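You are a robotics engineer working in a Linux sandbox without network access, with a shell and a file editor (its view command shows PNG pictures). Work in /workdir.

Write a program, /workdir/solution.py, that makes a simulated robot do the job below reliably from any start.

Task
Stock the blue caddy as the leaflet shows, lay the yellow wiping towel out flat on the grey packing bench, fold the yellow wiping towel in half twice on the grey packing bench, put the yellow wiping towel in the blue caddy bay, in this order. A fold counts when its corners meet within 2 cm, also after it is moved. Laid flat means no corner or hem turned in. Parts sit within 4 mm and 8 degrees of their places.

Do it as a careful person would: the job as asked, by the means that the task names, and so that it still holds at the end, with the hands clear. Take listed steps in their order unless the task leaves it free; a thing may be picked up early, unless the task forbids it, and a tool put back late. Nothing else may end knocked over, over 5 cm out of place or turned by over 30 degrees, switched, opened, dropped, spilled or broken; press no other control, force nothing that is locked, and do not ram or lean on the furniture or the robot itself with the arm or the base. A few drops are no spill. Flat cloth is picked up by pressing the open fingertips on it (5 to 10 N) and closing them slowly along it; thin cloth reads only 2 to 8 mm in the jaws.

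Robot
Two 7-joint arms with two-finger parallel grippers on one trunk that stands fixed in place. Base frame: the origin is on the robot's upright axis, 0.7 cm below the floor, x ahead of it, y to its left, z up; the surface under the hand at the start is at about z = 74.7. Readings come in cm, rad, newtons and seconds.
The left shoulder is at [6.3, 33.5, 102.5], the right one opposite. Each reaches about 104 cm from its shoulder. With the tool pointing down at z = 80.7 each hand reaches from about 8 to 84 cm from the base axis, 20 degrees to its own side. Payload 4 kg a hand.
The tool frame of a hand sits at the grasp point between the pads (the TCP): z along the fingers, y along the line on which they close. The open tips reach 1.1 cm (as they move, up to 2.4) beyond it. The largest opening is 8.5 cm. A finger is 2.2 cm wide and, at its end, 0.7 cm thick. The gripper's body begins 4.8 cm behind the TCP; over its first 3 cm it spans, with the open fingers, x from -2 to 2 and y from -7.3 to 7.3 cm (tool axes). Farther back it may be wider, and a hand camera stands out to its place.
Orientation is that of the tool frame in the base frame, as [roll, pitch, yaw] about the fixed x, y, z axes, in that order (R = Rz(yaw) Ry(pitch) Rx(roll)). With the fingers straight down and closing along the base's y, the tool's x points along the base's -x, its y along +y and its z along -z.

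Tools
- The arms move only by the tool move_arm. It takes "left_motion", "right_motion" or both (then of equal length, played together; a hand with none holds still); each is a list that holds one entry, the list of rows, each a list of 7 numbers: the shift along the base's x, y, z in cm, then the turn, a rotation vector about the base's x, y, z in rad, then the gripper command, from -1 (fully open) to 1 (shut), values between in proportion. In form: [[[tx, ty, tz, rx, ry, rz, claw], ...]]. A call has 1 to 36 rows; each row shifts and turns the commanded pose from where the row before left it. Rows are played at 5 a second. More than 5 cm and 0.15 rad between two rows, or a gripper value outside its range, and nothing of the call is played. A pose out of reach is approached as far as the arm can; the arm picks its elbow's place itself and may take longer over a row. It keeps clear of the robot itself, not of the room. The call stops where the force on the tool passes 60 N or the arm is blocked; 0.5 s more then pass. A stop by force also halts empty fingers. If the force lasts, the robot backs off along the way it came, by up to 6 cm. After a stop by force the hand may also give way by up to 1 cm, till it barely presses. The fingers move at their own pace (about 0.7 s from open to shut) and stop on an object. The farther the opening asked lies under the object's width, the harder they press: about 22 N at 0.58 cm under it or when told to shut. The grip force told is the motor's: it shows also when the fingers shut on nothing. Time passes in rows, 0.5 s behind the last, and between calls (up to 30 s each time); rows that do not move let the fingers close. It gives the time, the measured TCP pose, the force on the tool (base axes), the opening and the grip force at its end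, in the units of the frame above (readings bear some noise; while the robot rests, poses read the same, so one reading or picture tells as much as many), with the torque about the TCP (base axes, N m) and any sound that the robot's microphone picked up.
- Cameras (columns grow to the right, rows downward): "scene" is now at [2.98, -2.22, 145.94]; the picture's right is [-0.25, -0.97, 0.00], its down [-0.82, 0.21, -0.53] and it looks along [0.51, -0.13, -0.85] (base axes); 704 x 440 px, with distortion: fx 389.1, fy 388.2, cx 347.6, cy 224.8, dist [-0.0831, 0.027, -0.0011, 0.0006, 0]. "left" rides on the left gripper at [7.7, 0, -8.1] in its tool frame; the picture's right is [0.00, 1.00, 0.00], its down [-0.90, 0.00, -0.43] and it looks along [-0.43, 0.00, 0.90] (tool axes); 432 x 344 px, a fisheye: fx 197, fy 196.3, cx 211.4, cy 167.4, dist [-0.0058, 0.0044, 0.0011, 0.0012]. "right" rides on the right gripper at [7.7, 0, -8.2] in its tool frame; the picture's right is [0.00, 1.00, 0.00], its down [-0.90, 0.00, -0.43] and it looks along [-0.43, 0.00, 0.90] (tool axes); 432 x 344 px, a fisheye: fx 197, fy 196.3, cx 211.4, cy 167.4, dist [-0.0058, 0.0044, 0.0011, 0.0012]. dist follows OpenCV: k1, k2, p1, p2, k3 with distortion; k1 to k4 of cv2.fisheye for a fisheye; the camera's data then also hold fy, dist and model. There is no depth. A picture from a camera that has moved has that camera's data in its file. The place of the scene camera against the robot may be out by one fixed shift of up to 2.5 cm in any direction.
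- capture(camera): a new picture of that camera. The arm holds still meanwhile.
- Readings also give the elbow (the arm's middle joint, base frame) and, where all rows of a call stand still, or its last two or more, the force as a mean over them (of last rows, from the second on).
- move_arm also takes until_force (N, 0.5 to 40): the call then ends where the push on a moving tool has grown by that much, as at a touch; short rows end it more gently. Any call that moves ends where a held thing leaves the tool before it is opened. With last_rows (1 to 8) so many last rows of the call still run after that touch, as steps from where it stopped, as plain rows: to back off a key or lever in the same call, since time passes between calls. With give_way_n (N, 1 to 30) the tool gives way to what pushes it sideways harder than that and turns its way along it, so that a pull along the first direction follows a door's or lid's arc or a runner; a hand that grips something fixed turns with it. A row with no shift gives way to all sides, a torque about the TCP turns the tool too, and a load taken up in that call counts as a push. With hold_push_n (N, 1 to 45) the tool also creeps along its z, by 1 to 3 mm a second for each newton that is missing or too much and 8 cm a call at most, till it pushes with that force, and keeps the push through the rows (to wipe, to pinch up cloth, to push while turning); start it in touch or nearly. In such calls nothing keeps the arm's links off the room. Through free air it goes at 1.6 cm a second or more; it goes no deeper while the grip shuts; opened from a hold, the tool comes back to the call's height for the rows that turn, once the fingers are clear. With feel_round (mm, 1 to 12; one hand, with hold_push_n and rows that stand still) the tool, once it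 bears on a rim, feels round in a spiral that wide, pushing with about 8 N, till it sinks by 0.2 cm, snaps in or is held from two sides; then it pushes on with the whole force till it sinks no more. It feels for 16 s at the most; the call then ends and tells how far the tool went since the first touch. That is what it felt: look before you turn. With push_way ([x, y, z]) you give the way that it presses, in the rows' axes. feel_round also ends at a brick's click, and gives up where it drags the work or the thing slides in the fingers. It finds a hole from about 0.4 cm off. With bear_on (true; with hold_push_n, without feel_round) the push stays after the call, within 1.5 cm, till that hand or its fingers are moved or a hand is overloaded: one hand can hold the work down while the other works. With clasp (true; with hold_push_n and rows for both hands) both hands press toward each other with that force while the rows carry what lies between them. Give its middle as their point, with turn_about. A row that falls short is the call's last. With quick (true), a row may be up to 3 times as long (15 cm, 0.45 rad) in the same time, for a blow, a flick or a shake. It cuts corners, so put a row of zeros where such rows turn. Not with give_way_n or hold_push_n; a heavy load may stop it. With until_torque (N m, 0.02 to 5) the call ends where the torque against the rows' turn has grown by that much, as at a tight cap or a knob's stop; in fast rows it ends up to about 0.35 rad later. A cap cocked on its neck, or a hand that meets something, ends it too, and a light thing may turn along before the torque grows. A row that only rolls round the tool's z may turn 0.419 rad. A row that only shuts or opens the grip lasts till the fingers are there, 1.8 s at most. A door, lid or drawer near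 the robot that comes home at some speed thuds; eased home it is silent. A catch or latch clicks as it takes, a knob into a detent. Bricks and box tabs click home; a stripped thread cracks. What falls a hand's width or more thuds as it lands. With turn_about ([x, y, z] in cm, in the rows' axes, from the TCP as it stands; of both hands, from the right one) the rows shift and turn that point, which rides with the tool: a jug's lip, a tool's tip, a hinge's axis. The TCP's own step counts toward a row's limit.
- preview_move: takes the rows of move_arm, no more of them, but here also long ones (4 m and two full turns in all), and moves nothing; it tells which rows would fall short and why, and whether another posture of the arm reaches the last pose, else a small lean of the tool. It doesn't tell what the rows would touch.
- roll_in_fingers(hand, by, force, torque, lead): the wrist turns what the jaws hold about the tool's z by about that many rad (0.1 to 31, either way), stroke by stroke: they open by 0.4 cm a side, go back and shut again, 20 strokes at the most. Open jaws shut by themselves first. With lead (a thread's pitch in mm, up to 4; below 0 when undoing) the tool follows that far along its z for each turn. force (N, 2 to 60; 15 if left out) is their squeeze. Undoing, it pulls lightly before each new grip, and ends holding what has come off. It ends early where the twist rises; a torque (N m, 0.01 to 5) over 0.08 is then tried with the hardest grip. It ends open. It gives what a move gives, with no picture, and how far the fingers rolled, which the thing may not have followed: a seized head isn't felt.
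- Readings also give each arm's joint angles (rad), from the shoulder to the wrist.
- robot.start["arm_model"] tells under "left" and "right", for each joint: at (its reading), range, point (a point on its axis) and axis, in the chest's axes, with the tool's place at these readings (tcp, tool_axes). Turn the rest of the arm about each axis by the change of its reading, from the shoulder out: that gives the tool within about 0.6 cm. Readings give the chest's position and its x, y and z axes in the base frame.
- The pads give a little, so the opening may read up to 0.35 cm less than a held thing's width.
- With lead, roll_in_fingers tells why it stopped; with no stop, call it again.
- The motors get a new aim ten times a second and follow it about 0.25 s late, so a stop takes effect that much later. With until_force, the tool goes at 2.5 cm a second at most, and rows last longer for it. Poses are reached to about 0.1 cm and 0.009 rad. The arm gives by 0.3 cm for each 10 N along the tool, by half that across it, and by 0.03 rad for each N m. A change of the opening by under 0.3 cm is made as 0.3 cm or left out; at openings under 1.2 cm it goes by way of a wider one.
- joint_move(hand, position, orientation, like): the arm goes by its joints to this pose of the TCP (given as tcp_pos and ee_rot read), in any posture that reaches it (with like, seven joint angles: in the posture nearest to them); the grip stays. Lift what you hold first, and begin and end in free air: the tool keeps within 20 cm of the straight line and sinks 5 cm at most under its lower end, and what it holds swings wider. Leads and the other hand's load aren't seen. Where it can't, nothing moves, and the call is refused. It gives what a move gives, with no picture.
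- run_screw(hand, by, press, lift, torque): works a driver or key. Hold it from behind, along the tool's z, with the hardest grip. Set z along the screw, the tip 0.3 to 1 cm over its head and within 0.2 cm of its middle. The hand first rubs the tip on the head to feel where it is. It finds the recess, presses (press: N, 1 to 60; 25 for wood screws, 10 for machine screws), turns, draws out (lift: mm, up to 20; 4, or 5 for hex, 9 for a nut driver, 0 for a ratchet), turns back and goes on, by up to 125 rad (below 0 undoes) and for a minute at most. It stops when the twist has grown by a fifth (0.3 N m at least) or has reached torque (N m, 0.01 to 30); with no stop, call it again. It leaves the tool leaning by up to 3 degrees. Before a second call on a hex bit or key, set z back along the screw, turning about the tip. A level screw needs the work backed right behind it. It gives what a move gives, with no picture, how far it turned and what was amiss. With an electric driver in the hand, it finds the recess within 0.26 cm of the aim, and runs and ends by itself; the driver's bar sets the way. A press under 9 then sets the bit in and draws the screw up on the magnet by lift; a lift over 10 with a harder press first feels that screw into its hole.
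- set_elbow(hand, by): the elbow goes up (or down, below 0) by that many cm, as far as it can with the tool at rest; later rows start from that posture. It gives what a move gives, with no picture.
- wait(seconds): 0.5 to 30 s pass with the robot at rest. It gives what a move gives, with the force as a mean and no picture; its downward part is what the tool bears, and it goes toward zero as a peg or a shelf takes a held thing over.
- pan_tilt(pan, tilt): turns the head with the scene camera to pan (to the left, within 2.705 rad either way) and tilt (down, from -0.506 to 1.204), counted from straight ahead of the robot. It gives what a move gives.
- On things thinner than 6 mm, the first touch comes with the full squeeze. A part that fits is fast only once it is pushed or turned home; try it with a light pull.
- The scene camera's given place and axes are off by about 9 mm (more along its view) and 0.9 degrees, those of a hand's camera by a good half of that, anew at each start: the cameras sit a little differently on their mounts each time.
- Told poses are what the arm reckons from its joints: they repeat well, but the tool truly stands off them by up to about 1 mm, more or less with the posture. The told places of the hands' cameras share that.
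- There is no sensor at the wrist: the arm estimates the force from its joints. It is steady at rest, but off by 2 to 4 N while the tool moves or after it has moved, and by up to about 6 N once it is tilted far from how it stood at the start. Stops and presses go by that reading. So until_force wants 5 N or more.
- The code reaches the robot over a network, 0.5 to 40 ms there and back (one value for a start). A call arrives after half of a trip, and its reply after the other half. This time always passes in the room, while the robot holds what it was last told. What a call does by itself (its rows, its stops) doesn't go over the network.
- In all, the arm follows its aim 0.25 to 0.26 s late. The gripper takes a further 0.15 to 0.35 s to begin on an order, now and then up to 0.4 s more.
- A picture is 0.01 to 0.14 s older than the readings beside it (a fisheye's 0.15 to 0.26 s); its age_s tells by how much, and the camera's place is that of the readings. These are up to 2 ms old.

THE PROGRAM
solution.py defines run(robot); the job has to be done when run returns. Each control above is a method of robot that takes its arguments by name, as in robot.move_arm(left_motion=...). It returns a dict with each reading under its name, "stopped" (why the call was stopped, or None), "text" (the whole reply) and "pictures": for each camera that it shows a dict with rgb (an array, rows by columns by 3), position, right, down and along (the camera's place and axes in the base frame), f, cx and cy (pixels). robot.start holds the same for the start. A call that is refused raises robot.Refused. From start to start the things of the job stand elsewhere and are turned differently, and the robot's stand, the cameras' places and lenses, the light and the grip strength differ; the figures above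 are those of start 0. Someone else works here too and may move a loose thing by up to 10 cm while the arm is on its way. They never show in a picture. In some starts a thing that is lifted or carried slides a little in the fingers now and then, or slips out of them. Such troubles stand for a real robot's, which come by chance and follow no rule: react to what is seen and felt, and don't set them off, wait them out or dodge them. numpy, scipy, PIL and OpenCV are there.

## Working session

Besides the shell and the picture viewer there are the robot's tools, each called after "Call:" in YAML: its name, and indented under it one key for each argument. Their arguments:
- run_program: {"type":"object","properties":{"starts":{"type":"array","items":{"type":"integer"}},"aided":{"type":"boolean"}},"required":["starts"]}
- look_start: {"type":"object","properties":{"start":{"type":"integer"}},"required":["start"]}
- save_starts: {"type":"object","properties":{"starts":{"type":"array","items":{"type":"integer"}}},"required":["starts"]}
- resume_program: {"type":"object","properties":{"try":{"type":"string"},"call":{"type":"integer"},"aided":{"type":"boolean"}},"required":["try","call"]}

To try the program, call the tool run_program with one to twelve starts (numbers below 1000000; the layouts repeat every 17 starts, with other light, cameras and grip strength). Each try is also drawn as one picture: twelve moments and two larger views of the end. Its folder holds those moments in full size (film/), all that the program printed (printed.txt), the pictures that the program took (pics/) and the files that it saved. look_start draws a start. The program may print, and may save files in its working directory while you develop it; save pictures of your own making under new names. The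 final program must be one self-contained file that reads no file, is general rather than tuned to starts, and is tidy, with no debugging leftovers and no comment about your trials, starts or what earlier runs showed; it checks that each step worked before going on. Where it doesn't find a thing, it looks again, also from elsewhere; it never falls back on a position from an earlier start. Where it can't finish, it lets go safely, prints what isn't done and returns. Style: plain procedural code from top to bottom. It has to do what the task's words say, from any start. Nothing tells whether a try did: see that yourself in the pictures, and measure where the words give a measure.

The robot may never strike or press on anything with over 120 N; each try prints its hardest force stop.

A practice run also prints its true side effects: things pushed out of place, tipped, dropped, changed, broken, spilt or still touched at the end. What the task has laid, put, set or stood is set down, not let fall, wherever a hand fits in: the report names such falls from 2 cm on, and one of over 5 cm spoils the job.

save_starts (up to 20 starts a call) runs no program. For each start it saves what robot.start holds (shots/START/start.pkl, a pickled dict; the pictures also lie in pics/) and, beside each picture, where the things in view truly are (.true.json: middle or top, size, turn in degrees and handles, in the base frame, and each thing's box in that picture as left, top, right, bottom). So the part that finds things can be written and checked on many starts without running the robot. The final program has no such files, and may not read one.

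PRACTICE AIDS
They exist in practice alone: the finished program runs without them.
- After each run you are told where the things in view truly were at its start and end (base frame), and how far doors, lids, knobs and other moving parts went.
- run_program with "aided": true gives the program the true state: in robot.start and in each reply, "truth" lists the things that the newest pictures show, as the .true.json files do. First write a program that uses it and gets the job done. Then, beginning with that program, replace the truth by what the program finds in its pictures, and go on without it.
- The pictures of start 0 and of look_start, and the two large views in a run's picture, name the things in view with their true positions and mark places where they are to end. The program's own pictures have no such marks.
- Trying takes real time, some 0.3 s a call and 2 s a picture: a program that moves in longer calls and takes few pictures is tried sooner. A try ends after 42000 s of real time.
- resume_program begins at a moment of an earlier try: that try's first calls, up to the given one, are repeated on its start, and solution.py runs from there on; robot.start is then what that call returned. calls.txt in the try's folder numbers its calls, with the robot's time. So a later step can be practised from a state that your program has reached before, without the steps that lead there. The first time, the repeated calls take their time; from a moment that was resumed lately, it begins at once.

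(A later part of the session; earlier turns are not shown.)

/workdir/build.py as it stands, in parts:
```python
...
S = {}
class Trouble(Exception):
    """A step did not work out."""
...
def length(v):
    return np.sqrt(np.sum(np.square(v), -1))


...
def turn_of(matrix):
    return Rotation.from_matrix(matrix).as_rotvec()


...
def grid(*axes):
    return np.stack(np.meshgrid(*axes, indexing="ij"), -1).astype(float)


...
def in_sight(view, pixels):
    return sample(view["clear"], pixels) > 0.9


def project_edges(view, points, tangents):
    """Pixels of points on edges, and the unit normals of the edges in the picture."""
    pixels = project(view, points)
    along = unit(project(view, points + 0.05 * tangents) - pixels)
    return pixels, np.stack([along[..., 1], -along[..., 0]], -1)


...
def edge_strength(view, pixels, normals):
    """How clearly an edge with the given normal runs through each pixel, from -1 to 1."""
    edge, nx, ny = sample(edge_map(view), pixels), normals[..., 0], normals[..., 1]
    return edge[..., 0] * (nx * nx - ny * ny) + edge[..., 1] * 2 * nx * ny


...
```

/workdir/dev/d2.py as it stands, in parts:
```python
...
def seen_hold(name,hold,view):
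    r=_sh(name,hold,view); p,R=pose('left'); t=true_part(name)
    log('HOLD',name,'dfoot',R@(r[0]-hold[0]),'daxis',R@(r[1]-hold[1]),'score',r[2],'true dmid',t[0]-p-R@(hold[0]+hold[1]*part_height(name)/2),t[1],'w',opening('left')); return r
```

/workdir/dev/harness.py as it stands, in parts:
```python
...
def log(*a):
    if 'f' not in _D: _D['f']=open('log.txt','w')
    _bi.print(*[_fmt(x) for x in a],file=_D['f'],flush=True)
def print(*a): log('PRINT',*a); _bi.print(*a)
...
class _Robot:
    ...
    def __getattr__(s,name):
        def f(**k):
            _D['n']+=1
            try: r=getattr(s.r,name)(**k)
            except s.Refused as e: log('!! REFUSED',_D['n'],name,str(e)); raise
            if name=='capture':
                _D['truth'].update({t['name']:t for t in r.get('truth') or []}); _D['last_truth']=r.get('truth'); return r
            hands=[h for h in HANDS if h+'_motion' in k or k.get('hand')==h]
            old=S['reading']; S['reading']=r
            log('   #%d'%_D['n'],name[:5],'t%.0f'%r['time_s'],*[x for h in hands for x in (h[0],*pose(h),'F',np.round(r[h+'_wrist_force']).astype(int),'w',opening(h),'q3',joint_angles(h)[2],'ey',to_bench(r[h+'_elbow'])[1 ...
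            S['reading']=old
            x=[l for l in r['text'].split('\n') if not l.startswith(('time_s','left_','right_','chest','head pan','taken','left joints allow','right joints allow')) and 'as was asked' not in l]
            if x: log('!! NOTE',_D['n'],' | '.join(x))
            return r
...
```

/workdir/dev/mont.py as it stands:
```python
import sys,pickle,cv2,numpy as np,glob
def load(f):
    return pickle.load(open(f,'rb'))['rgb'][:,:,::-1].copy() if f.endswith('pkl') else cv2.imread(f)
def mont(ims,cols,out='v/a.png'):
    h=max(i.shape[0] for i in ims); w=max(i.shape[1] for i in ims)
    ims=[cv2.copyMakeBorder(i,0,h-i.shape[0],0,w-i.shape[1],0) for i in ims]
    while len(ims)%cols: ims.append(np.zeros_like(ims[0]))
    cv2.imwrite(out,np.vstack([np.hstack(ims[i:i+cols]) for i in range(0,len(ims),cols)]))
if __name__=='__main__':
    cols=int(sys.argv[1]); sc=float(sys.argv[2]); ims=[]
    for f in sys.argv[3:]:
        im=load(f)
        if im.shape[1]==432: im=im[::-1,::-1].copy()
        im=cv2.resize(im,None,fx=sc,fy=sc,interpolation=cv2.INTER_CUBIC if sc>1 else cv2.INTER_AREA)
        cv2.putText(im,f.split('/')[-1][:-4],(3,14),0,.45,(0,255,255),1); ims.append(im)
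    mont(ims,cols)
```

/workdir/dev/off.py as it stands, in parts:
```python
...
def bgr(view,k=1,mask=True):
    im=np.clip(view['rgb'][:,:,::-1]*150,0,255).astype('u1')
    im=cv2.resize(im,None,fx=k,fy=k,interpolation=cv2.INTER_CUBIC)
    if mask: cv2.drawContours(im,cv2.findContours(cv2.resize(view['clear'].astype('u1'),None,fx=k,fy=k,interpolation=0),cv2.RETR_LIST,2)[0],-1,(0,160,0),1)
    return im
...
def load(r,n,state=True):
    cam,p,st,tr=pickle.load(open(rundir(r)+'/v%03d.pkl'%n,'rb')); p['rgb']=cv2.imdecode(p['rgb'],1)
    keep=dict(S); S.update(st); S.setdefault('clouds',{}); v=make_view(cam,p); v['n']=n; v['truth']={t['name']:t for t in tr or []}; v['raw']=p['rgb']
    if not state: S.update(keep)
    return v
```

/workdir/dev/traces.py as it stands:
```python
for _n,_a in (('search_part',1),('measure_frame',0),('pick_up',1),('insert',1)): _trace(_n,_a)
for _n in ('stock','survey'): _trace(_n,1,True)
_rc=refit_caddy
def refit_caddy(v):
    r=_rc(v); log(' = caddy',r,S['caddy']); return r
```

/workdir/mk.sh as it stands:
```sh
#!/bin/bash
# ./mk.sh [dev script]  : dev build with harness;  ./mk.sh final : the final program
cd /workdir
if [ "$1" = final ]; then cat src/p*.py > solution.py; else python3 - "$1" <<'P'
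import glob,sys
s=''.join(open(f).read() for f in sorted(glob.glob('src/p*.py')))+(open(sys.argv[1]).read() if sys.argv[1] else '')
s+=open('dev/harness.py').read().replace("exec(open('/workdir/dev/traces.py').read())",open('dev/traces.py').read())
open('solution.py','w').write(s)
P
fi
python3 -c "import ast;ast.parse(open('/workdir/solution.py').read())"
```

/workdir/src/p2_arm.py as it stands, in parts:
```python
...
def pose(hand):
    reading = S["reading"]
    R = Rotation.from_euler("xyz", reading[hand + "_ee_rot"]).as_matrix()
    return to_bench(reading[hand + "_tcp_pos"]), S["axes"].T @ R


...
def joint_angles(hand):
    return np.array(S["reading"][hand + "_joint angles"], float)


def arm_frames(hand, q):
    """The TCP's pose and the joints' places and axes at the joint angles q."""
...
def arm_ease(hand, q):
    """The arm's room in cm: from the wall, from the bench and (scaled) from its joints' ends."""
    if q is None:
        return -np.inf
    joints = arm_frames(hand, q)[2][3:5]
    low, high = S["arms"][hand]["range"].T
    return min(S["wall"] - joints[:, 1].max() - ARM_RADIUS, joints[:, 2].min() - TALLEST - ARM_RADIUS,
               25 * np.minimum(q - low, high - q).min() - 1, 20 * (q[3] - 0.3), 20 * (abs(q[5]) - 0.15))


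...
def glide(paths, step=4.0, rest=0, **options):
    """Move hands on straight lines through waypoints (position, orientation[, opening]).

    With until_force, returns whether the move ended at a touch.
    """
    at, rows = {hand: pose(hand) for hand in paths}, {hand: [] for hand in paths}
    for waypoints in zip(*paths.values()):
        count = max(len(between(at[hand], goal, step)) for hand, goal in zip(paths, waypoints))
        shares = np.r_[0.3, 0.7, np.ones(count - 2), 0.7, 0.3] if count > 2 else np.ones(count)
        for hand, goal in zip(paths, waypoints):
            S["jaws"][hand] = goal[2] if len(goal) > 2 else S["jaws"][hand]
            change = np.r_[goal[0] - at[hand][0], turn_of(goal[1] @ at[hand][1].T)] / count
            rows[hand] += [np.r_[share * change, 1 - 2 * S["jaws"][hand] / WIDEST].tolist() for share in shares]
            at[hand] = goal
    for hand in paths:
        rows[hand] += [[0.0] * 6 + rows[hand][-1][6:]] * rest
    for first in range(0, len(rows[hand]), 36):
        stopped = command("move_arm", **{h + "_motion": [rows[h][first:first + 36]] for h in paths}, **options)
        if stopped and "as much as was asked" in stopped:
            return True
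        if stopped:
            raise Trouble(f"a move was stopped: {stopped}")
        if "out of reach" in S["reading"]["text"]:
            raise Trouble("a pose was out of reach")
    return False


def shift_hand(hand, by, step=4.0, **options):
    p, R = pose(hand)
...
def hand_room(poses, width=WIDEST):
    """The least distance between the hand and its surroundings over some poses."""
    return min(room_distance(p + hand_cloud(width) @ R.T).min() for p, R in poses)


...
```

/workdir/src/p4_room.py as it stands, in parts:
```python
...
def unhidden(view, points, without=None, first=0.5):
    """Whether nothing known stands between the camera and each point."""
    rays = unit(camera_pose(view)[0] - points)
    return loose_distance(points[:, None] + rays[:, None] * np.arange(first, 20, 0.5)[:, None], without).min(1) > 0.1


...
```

Call:
run_program:
  starts: [0,10,14,15]
  aided: true

```text
start 0: the program ran to its end; ended at 355 s after 213 calls; force stops 0; side effects: none; picture: runs/010_start0/film.png
truly, at the start (base frame, cm): soda wash bottle middle [64.7, 42.7, 81.0], turned -95.0 degrees; top-up water bottle middle [63.9, 35.1, 82.0], turned -95.0 degrees; terminal grease tub middle [56.7, 43.4, 77.9], turned -95.0 degrees; bulb hydrometer middle [34.7, 41.7, 81.9], turned 45.0 degrees; spare fuse tube middle [71.1, 35.2, 78.1], turned 46.0 degrees; plus post adapter middle [72.3, 40.0, 77.1], turned 159.0 degrees; minus post adapter middle [34.4, 47.9, 77.1], turned 95.0 degrees; terminal brush middle [77.8, 42.0, 79.0], turned -149.0 degrees; yellow wiping towel middle [48.9, -7.4, 76.6], its own corners [[46.9, -11.0, 75.0], [39.0, -5.2, 75.0], [46.3, 1.5, 77.0], [56.8, -20.0, 75.0]], 30% lying open; grey packing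 bench top [66.8, -20.2, 74.7], turned -95.0 degrees; blue caddy bay top [45.4, 19.1, 75.2], turned -95.0 degrees; supplies stand middle [52.4, 40.0, 75.7], turned -95.0 degrees; blue call-out caddy middle [50.9, 18.6, 76.5], turned -95.0 degrees; blue work t-shirt middle [46.6, -39.7, 78.8], its own corners (two of the hem, then the upper outer ends) [[52.2, -26.7, 74.9], [48.4, -39.9, 74.8], [39.7, -30.5, 75.0], [55.0, -33.5, 74.8]], the middle of its top edge [44.4, -53.5, 75.6], 13% lying open
truly, at the end (base frame, cm): soda wash bottle middle [63.7, 14.7, 81.0], turned -95.0 degrees; top-up water bottle middle [64.7, 24.9, 82.0], turned -95.0 degrees; terminal grease tub middle [63.3, 9.4, 77.9], turned -95.0 degrees; bulb hydrometer middle [64.2, 19.6, 82.4], turned 45.0 degrees; spare fuse tube middle [57.8, 9.9, 78.6], turned 47.0 degrees; plus post adapter middle [59.0, 25.4, 77.6], turned 99.0 degrees; minus post adapter middle [58.7, 20.5, 77.6], turned 50.0 degrees; terminal brush middle [58.0, 15.1, 79.5], turned -149.0 degrees; yellow wiping towel middle [48.9, -7.4, 76.6], its own corners [[46.9, -11.0, 75.0], [39.0, -5.2, 75.0], [46.3, 1.5, 77.0], [56.8, -20.0, 75.0]], 30% lying open; grey packing bench top [66.8, -20.2, 74.7], turned -95.0 degrees; blue caddy bay top [45.4, 19.1, 75.2], turned -95.0 degrees; blue work t-shirt middle [46.6, -39.7, 78.8], its own corners (two of the hem, then the upper outer ends) [[52.2, -26.7, 74.9], [48.4, -39.9, 74.8], [39.7, -30.5, 75.0], [55.0, -33.5, 74.8]], the middle of its top edge [44.4, -53.5, 75.6], 13% lying open; blue call-out caddy middle [50.9, 18.6, 76.5], turned -95.0 degrees; supplies stand middle [52.4, 40.0, 75.7], turned -95.0 degrees

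start 10: the program ran to its end; ended at 36 s after 16 calls; force stops 0; side effects: none; picture: runs/010_start10/film.png
truly, at the start (base frame, cm): soda wash bottle middle [44.5, 72.1, 80.5], turned 62.0 degrees; top-up water bottle middle [55.6, 86.9, 81.0], turned 60.0 degrees; terminal grease tub middle [33.6, 74.6, 77.5], turned -59.0 degrees; bulb hydrometer middle [37.5, 68.1, 82.0], turned -59.0 degrees; spare fuse tube middle [26.7, 70.4, 78.1], turned -59.0 degrees; plus post adapter middle [58.2, 72.2, 76.7], turned 17.0 degrees; minus post adapter middle [18.0, 70.3, 76.7], turned 21.0 degrees; terminal brush middle [18.3, 56.6, 78.6], turned -132.0 degrees; yellow wiping towel middle [57.7, 29.2, 76.2], its own corners [[58.3, 25.1, 74.6], [48.5, 25.0, 74.6], [50.3, 34.7, 76.5], [71.6, 23.8, 74.6]], 30% lying open; grey packing bench top [79.8, 29.6, 74.3], turned -59.0 degrees; blue caddy bay top [39.1, 48.3, 74.8], turned -59.0 degrees; blue call-out caddy middle [43.8, 51.1, 76.1], turned -59.0 degrees; supplies stand middle [32.1, 69.2, 75.2], turned -59.0 degrees
truly, at the end (base frame, cm): soda wash bottle middle [44.5, 72.1, 80.5], turned 62.0 degrees; top-up water bottle middle [55.6, 86.9, 81.0], turned 60.0 degrees; terminal grease tub middle [33.6, 74.6, 77.5], turned -59.0 degrees; bulb hydrometer middle [37.5, 68.1, 82.0], turned -59.0 degrees; minus post adapter middle [18.0, 70.3, 76.7], turned 21.0 degrees; terminal brush middle [18.3, 56.6, 78.6], turned -132.0 degrees; yellow wiping towel middle [57.7, 29.2, 76.2], its own corners [[58.3, 25.1, 74.6], [48.5, 25.0, 74.6], [50.3, 34.7, 76.5], [71.6, 23.8, 74.6]], 30% lying open; grey packing bench top [79.8, 29.6, 74.3], turned -59.0 degrees; blue caddy bay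 top [39.1, 48.3, 74.8], turned -59.0 degrees; blue call-out caddy middle [43.8, 51.1, 76.1], turned -59.0 degrees; supplies stand middle [32.1, 69.2, 75.2], turned -59.0 degrees
CRASH Trouble('a pose was out of reach')

start 14: the program ran to its end; ended at 390 s after 242 calls; force stops 2, the hardest at 60 N; side effects: none; picture: runs/010_start14/film.png
truly, at the start (base frame, cm): soda wash bottle middle [59.4, 48.3, 79.3], turned 140.0 degrees; top-up water bottle middle [67.5, 47.2, 80.3], turned 36.0 degrees; terminal grease tub middle [42.8, 51.0, 76.8], turned -82.0 degrees; bulb hydrometer middle [43.9, 43.5, 81.3], turned -82.0 degrees; spare fuse tube middle [34.9, 49.9, 77.4], turned -82.0 degrees; plus post adapter middle [22.3, 47.8, 76.0], turned -115.0 degrees; minus post adapter middle [35.8, 55.2, 76.0], turned -167.0 degrees; terminal brush middle [21.5, 37.9, 77.9], turned 39.0 degrees; yellow wiping towel middle [47.0, -0.2, 75.5], its own corners [[45.9, -4.2, 73.9], [36.8, -0.4, 73.9], [42.4, 7.8, 75.8], [57.6, -10.7, 73.9]], 30% lying open; grey packing bench top [67.4, -8.6, 73.6], turned -82.0 degrees; blue caddy bay top [37.5, 24.7, 74.1], turned -82.0 degrees; supplies stand middle [39.4, 46.7, 74.5], turned -82.0 degrees; blue call-out caddy middle [42.9, 25.5, 75.4], turned -82.0 degrees; call-out leaflet middle [90.5, 41.3, 86.8], turned -82.0 degrees
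truly, at the end (base frame, cm): soda wash bottle middle [56.3, 24.8, 79.8], turned 140.0 degrees; top-up water bottle middle [55.0, 34.9, 80.8], turned 36.0 degrees; terminal grease tub middle [57.0, 19.5, 76.8], turned -81.0 degrees; bulb hydrometer middle [55.6, 29.4, 81.3], turned -82.0 degrees; spare fuse tube middle [51.5, 18.6, 77.4], turned -37.0 degrees; plus post adapter middle [22.3, 47.8, 76.0], turned -115.0 degrees; minus post adapter middle [50.0, 29.1, 76.5], turned 163.0 degrees; terminal brush middle [50.7, 23.8, 78.4], turned -80.0 degrees; yellow wiping towel middle [47.0, -0.2, 75.5], its own corners [[45.9, -4.2, 73.9], [36.8, -0.4, 73.9], [42.4, 7.8, 75.8], [57.6, -10.7, 73.9]], 30% lying open; grey packing bench top [67.4, -8.6, 73.6], turned -82.0 degrees; blue caddy bay top [37.5, 24.7, 74.1], turned -82.0 degrees; supplies stand middle [39.4, 46.7, 74.5], turned -82.0 degrees; blue work t-shirt middle [52.2, -32.2, 77.7], its own corners (two of the hem, then the upper outer ends) [[54.6, -18.2, 73.7], [54.0, -32.0, 73.7], [43.4, -24.8, 73.8], [59.0, -24.3, 73.7]], the middle of its top edge [53.3, -46.1, 74.5], 13% lying open; blue call-out caddy middle [42.9, 25.5, 75.4], turned -82.0 degrees

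start 15: the program ran to its end; ended at 155 s after 86 calls; force stops 0; side effects: kit grease is still touched; picture: runs/010_start15/film.png
truly, at the start (base frame, cm): soda wash bottle middle [89.5, 31.2, 80.1], turned -5.0 degrees; top-up water bottle middle [71.9, 26.2, 81.6], turned -98.0 degrees; terminal grease tub middle [65.0, 34.8, 77.5], turned -98.0 degrees; bulb hydrometer middle [64.0, 27.2, 82.0], turned -98.0 degrees; spare fuse tube middle [46.5, 42.1, 77.7], turned 99.0 degrees; plus post adapter middle [84.5, 33.8, 76.7], turned 145.0 degrees; minus post adapter middle [42.5, 34.7, 76.7], turned 12.0 degrees; terminal brush middle [42.0, 27.8, 78.6], turned -98.0 degrees; yellow wiping towel middle [55.2, -15.7, 76.2], its own corners [[53.0, -19.2, 74.6], [45.3, -13.1, 74.6], [52.9, -6.7, 76.6], [62.5, -28.6, 74.6]], 30% lying open; grey packing bench top [72.5, -29.3, 74.3], turned -98.0 degrees; blue caddy bay top [52.7, 10.9, 74.8], turned -98.0 degrees; supplies stand middle [60.5, 31.5, 75.3], turned -98.0 degrees; blue call-out caddy middle [58.2, 10.2, 76.1], turned -98.0 degrees; blue work t-shirt middle [51.5, -47.9, 78.4], its own corners (two of the hem, then the upper outer ends) [[57.6, -35.1, 74.5], [53.2, -48.2, 74.4], [45.0, -38.4, 74.6], [60.2, -42.1, 74.4]], the middle of its top edge [48.8, -61.6, 75.2], 13% lying open
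truly, at the end (base frame, cm): soda wash bottle middle [89.5, 31.2, 80.1], turned -5.0 degrees; top-up water bottle middle [72.3, 16.0, 81.6], turned -98.0 degrees; terminal grease tub middle [74.2, 2.1, 94.4], turned -98.0 degrees; bulb hydrometer middle [71.5, 10.7, 82.0], turned -98.0 degrees; spare fuse tube middle [46.5, 42.1, 77.7], turned 99.0 degrees; plus post adapter middle [84.5, 33.8, 76.7], turned 145.0 degrees; minus post adapter middle [42.5, 34.7, 76.7], turned 12.0 degrees; terminal brush middle [42.0, 27.8, 78.6], turned -98.0 degrees; yellow wiping towel middle [55.2, -15.7, 76.2], its own corners [[53.0, -19.2, 74.6], [45.3, -13.1, 74.6], [52.9, -6.7, 76.6], [62.5, -28.6, 74.6]], 30% lying open; grey packing bench top [72.5, -29.3, 74.3], turned -98.0 degrees; blue caddy bay top [52.7, 10.9, 74.8], turned -98.0 degrees; blue call-out caddy middle [58.2, 10.2, 76.1], turned -98.0 degrees; blue work t-shirt middle [51.5, -47.9, 78.4], its own corners (two of the hem, then the upper outer ends) [[57.6, -35.1, 74.5], [53.2, -48.2, 74.4], [45.0, -38.4, 74.6], [60.2, -42.1, 74.4]], the middle of its top edge [48.8, -61.6, 75.2], 13% lying open; call-out leaflet middle [108.3, 12.5, 87.6], turned -98.0 degrees; supplies stand middle [60.5, 31.5, 75.3], turned -98.0 degrees
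```

```bash
cd /workdir; for s in 0 10 14 15; do echo "== $s"; grep -h "BENCH\|FRAME" runs/010_start$s/log.txt | head -3; grep -B1 "!! NOTE\|!! REF" runs/010_start$s/log.txt | grep -v "^--" | cut -c1-250 | head -12;  grep "TROUBLE in stock" runs/010_start$s/log.txt | cut -c1-150; done; grep -h HOLD runs/010_start{0,14}/log.txt | cut -c6- | sed 's/ adapter//;s/ bottle//;s/score/s/;s/true dmid/T/;s/dfoot//;s/daxis//' | awk 'NR%2==0'
```

```text
== 0
BENCH 32.80 -18.10 36.70 [-0.8 20.3 -0.03]
BENCH 31.40 -18.10 37.20 [-0.8 21.2 -0.03]
FRAME [ 0.07 0. -0.01] [-0.27 0.32 -0.64 -0. -0.01 0. ]
== 10
#16 move_ t36 l [ 1.6 -4.97 12.02] R(75,26,20) F [ 0 -4 1] w 8.52 q3 -0.69 ey -18.91 
!! NOTE 16 left hand out of reach, approached as far as the arm can: row 10 (row 10: joint 4 at its end (1 is at the shoulder); short by 0.6 cm and 0.087 rad)
== 14
BENCH 32.70 -18.30 37.00 [-0.5 20.6 0. ]
BENCH 31.70 -18.30 37.40 [-0.5 21.2 0. ]
FRAME [-0.05 -0.16 0.09] [-0.69 -0.45 -0.47 0. 0. -0.02]
#151 move_ t249 l [-13.58 26.41 19.08] R(-198,25,-5) F [-1 -3 2] w 8.52 q3 0.01 ey 15.51 
!! NOTE 151 stops so far: 1, the hardest at 60 N | stopped in row 4 (left hand): the force on the tool passed its limit at 60 N (the readings are from after the stop); the commanded pose is now the measured one
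#154 move_ t250 l [-13.58 26.36 20.91] R(-198,25,-4) F [ 1 -4 -4] w 8.43 q3 0.01 ey 15.29 
!! NOTE 154 stops so far: 1, the hardest at 60 N
#155 move_ t251 l [-13.57 26.35 20.94] R(-198,25,-4) F [ 1 -4 -3] w 8.43 q3 0.01 ey 15.39 
!! NOTE 155 stops so far: 1, the hardest at 60 N
#156 move_ t254 l [12.69 0.21 24.08] R(-260,11,2) F [0 0 0] w 8.52 q3 -0.34 ey 9.39 
!! NOTE 156 stops so far: 1, the hardest at 60 N
#158 move_ t256 l [-5.32 6.5 23.93] R(90,10,0) F [0 0 0] w 8.52 q3 -0.42 ey 13.08 
!! NOTE 158 stops so far: 1, the hardest at 60 N
#160 move_ t258 l [-13.84 18.97 21.04] R(89,-5,2) F [ 0 -1 1] w 8.52 q3 -0.08 ey 12.68 
!! NOTE 160 stops so far: 1, the hardest at 60 N
!! TROUBLE in stock a move was stopped: stopped in row 4 (left hand): the force on the tool passed its limit at 60 N (the readings are from after the 
!! TROUBLE in stock a move was stopped: stopped in row 5 (left hand): the force on the tool passed its limit at 60 N (the readings are from after the 
== 15
BENCH 33.20 -18.20 35.80 [-1.1 20.6 -0.03]
BENCH 31.70 -20.30 36.50 [-0.5 21.5 0. ]
FRAME [-0.01 0.03 0.06] [-0.21 0.23 -0.7 -0. -0.01 0.01]
#84 move_ t155 l [16.74 -6.08 23.48] R(45,24,-0) F [1 2 0] w 4.51 q3 0.75 ey -1.49 
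!! NOTE 84 left hand out of reach, approached as far as the arm can: row 23 (row 23: joint 4 at its end (1 is at the shoulder); short by 0.7 cm and 0.0 rad)
!! TROUBLE in stock a pose was out of reach
hydrometer  [-0.03 0.2 0.1 ]  [ 0.02 -0.02 -0. ] s 0.48 T [ 0.08 -0.04 -0.19] 1 w 3.52
water  [ 0.02 0.01 -0.11]  [-0.01 -0.01 -0. ] s 0.44 T [ 0.08 -0.02 -0.04] 0 w 4.65
grease tub  [ 0.12 -0.01 0.07]  [-0.03 0.02 -0. ] s 0.32 T [ 0.12 -0.21 0.21] 0 w 4.47
soda  [-0.04 0.04 0.2 ]  [ 0.01 0. -0. ] s 0.58 T [-0.03 0.07 0.13] 0 w 3.88
minus  [ 0.02 0.02 -0.31]  [ 0. -0.01 -0. ] s 0.37 T [ 0.1 -0.13 -0.34] 0 w 1.73
plus  [-2.44 -0.64 -1.02]  [ 0.37 0.1 -0.08] s 0.30 T [-0.04 -0.1 0.08] 1 w 1.75
fuse tube  [-0.71 0.12 -1.72]  [ 0.17 0. -0.01] s 0.28 T [ 0.11 -0.16 0.12] 1 w 2.67
brush  [ 0.05 0.17 -0.28]  [ 0.07 0.06 -0. ] s 0.31 T [-0.02 -0.07 0.03] 1 w 2.67
hydrometer  [-0.33 0.08 0.28]  [ 0.05 -0.02 -0. ] s 0.48 T [-0.07 -0.11 -0. ] 1 w 3.51
water  [-0. -0.01 0.01]  [-0.01 -0.01 -0. ] s 0.43 T [-0.01 0. 0.19] 0 w 4.65
grease tub  [0.05 0.02 0.12]  [-0.01 0.01 -0. ] s 0.38 T [-0.1 -0.08 0.07] 0 w 4.53
soda  [-0.03 -0.02 0.06]  [0. 0. 0.] s 0.58 T [-0.09 -0.09 0.03] 0 w 3.87
minus  [-0.08 -0.05 0.14]  [-0.01 -0.01 -0. ] s 0.31 T [-0.13 -0.09 0.02] 1 w 1.77
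fuse tube  [-0.68 -0.06 -1.18]  [ 0.07 0. -0. ] s 0.28 T [ 0.06 -0.16 0.13] 1 w 2.67
brush  [-0.2 -0.22 -0.02]  [ 0.02 0.02 -0. ] s 0.27 T [-0.22 -0.1 0. ] 1 w 2.67
```

```bash
cd /workdir && grep -A3 ">> stock plus" runs/010_start14/log.txt | cut -c1-110; grep -B5 ">> stock plus" runs/010_start14/log.txt | grep move | cut -c1-110; grep "#1[0-9] " runs/010_start10/log.txt | grep -v pic; grep -B1 "pic" runs/010_start14/log.txt | grep "move\|joint" | head -16 | cut -c1-100
cat > t.py <<'E'
exec(open('dev/off.py').read())
import re
L=open('runs/010_start14/log.txt').read()
ims=[]
for c in (150,152,153,157,159):
    n=int(re.search(r'#%d pic (\d+)'%c,L).group(1)); v=load('010_start14',n); print(c,joint_angles('left'),pose('left')[0],hand_room([pose('left')]),arm_frames('left',joint_angles('left'))[2][[1,3,5]].tolist().__repr__()[:0],arm_frames('left',joint_angles('left'))[2][5])
    if c==157: print(S['reading']['text'])
E
python3 t.py
```

```text
>> stock plus adapter at call 148
#149 move_ t248 l [-12.35 26.4 21.03] R(-199,25,-2) F [ 23 -30 -2] w 8.19 q3 -0.01 ey 15.83 
#150 pic 43 left
#151 move_ t249 l [-13.58 26.41 19.08] R(-198,25,-5) F [-1 -3 2] w 8.52 q3 0.01 ey 15.51 
--
>> stock plus adapter at call 173
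#174 move_ t286 l [-14.71 26.78 21.21] R(-201,25,-7) F [ 26 -34 1] w 8.28 q3 0.13 ey 13.78 
!! NOTE 174 stops so far: 1, the hardest at 60 N
#175 pic 55 left
#146 move_ t240 l [ 7.19 2.2 21. ] R(45,24,0) F [ 0 1 -2] w 2.67 q3 -0.52 ey 11.04 
#147 move_ t242 l [ 7.2 2.19 20.98] R(45,24,0) F [ 0 1 -1] w 8.52 q3 -0.52 ey 10.91 
#10 move_ t27 l [17.47 -0.7 11.98] R(-225,-20,-18) F [-1 0 1] w 8.52 q3 -0.87 ey -10.29 
#12 move_ t30 l [14.08 -7.36 12.04] R(-266,-36,-8) F [ 0 -1 0] w 8.52 q3 -0.99 ey -1.05 
#14 move_ t33 l [ 7.24 -10.19 11.97] R(-256,-7,41) F [-1 -1 1] w 8.52 q3 -0.61 ey -6.48 
#16 move_ t36 l [ 1.6 -4.97 12.02] R(75,26,20) F [ 0 -4 1] w 8.52 q3 -0.69 ey -18.91 
#4 joint t19 l [-0. -0.01 26.04] R(-180,0,-0) F [1 0 1] w 8.52 q3 0.04 ey 7.08 
#6 move_ t21 l [ 5.59 -0.41 14.91] R(-180,15,-2) F [-1 0 1] w 8.52 q3 0.00 ey 6.68 
#8 move_ t23 l [ 8. -0.43 12.09] R(-181,-20,5) F [ 0 -1 1] w 8.52 q3 0.04 ey 8.17 
#10 joint t27 l [ 7.97 -2.03 11.99] R(-230,-10,0) F [1 0 0] w 8.52 q3 -0.01 ey 8.55 
#12 move_ t29 l [10.28 -1.23 11.92] R(90,-20,1) F [ 0 -1 1] w 8.52 q3 -0.39 ey 17.90 
#14 move_ t32 l [ 7.77 -2.68 12.06] R(88,20,-5) F [1 0 0] w 8.52 q3 0.05 ey -1.16 
#16 move_ t34 l [ 9.14 -1.25 12.02] R(49,1,3) F [0 1 0] w 8.52 q3 -0.32 ey 10.23 
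#20 move_ t40 l [16.72 2.92 23.97] R(-260,10,-1) F [ 0 -2 0] w 8.52 q3 -0.06 ey 7.02 
#22 move_ t42 l [-5.76 7.14 24.06] R(90,10,-0) F [ 0 -1 0] w 8.52 q3 -0.14 ey 11.85 
#24 move_ t44 l [-13.95 18.87 21.01] R(-270,-5,2) F [1 1 1] w 8.52 q3 0.21 ey 12.70 
#26 move_ t48 l [-15.5 19.03 20.97] R(-180,-0,-0) F [0 0 0] w 8.52 q3 0.07 ey 11.86 
#28 move_ t50 l [-2.45 16.87 21. ] R(-180,-0,-0) F [0 0 0] w 8.52 q3 0.01 ey 13.96 
#30 move_ t52 l [10.89 16.91 20.99] R(-180,-10,2) F [ 0 -1 0] w 8.52 q3 -0.01 ey 14.89 
#32 move_ t54 l [24.17 16.88 20.98] R(-180,-15,1) F [0 0 0] w 8.52 q3 0.01 ey 14.95 
#34 move_ t57 l [23.91 16.69 21. ] R(-225,-10,-1) F [1 0 1] w 8.52 q3 -0.23 ey 19.79 
#36 move_ t59 l [ 8.26 19.83 21.04] R(-260,-5,-0) F [0 0 0] w 8.52 q3 -0.40 ey 21.76 
150 [-0.39  0.29 -0.01  1.97  0.28  1.24  0.44] [-12.35  26.4   21.03] -0.38888488133218857  [-0.33 20.93 49.09]
152 [-0.36  0.29  0.01  2.06  0.32  1.15  0.35] [-13.58  26.41  19.08] -0.2649400613332844  [-1.94 20.01 47.03]
153 [-0.36  0.29  0.01  2.06  0.32  1.15  0.35] [-13.58  26.41  19.08] -0.2649400613332844  [-1.94 20.01 47.03]
157 [ 0.01  0.62 -0.34  1.28  0.34  1.42  0.89] [12.69  0.21 24.08] 18.443673469392305  [14.75 -5.39 54.45]
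time_s: 253.8
left_tcp_pos: [55.47, 27.6, 97.59]
left_ee_rot: [3.107, 0.189, -1.269]
left_wrist_force: [-0.1, -0.1, -0.5]
left_torque: [0.08, -0.1, -0.05]
left_grip_width: 8.52
left_gripper_force: 0.0
left_joint angles: [0.009, 0.618, -0.344, 1.279, 0.335, 1.422, 0.885]
left_elbow: [30.2, 33.39, 136.91]
right_tcp_pos: [48.0, -42.01, 108.16]
right_ee_rot: [-3.138, 0.0, -0.173]
right_wrist_force: [-0.7, 1.0, 0.0]
right_torque: [0.05, -0.2, -0.01]
right_grip_width: 8.52
right_gripper_force: 0.1
right_joint angles: [-0.213, 0.283, 0.005, 1.407, -0.005, 1.452, 0.047]
right_elbow: [17.39, -36.01, 142.9]
left joints allow a turn about the tool's z of: [2.618, -5.061]
chest position: [0.01, 0.01, 102.47]
chest axes: [[1.0, 0.0, 0.0], [0.0, 1.0, 0.0], [0.0, 0.0, 1.0]]
head pan, tilt: [-0.115, 1.038]
stops so far: 1, the hardest at 60 N
159 [-0.17  0.15 -0.42  1.97  0.24  1.11  1.07] [-5.32  6.5  23.93] 22.049799639903522  [-5.17  1.41 54.44]
```

```bash
cd /workdir && python3 - <<'E'
s=open('src/p2_arm.py').read()
s=s.replace('''            change = np.r_[goal[0] - at[hand][0], turn_of(goal[1] @ at[hand][1].T)] / count
''','''            change = np.ravel([goal[0] - at[hand][0], turn_of(goal[1] @ at[hand][1].T)] @ S["axes"].T) / count
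''')
s=s.replace('''            raise Trouble("a pose was out of reach")
    return False
''','''            raise Trouble("a pose was out of reach")
    if any(length(pose(hand)[0] - at[hand][0]) > 1.5 for hand in paths):
        raise Trouble("a hand fell short")
    return False
''')
s=s.replace("20 * (q[3] - 0.3)","15 * (q[3] - 0.55)")
open('src/p2_arm.py','w').write(s)
s=open('dev/harness.py').read()
s=s.replace("'right joints allow')","'right joints allow','stops so far')")
open('dev/harness.py','w').write(s)
E
cat > t.py <<'E'
exec(open('dev/off.py').read())
import re
ims=[]
for r in ('010_start0',):
  L=open(f'runs/{r}/log.txt').read()
  for i,(n,name) in enumerate(re.findall(r'pic (\d+) left\nHOLD (.*) dfoot',L)):
    if i%2==0 and name[:4] not in('plus','fuse','brus','minu'): continue
    v=load(r,int(n)); ims.append(bgr(v,1.1,False)[::-1,::-1][20:330,85:395])
mont(ims,4)
for r in ('010_start0','010_start14','010_start15','009_start16'):
    V=[load(r,n) for n in range(9,19)][:-1]
    for axis,pl,span in ((1,np.arange(29.5,34,.25),(-15,35)),(0,-np.arange(17.5,22,.25),(-25,25)),(0,np.arange(37,42,.25),(-8,25))):
        P=grid(pl,np.linspace(*span,40),[0.])[:,:,0][...,[axis,1-axis,2]]; T=C=0
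        for v in V:
            px,nn=project_edges(v,P,np.eye(3)[1-axis]); seen=in_sight(v,px)&unhidden(v,P.reshape(-1,3)).reshape(px.shape[:2]); T=T+(seen*edge_strength(v,px,nn)).sum(1); C=C+seen.sum(1)
        print(pl[0],(100*T/(C+20)).astype(int))
E
python3 t.py
```

```text
29.5 [26 19 11  8  6  8 24 48 58 54 41 41 48 53 55 56 55 52]
-17.5 [ 6 13 26 24 14  9  7  7 11 24 39 57 59 52 40 24 14  8]
37.0 [15 18 20 22 27 34 41 48 54 59 72 83 85 83 73 60 52 44 37 31]
29.5 [23 25 18 11  9 12 27 49 58 53 42 39 46 50 54 56 55 54]
-17.5 [11 10 24 32 25 12  8  8  9 17 32 50 59 56 48 37 33 27]
37.0 [12 15 16 18 22 28 35 42 47 61 79 83 82 72 59 50 42 36 29 23]
29.5 [34 21 17 21 22 18 21 39 51 54 44 37 37 41 44 47 49 48]
-17.5 [13 14 14 12  1  0  0  0  4 16 41 60 63 51 27  9  0 -3]
37.0 [20 25 31 37 43 49 53 55 59 66 73 79 81 81 78 73 69 64 57 52]
29.5 [27 27 20 14 13 15 24 41 54 54 43 36 41 47 51 53 53 51]
-17.5 [ 8 15 24 21 11  5  5  6  9 17 36 49 47 34 13  0 -2 -3]
37.0 [ 5  7 10 12 14 14 14 15 21 31 42 47 51 66 76 79 75 61 53 49]
```

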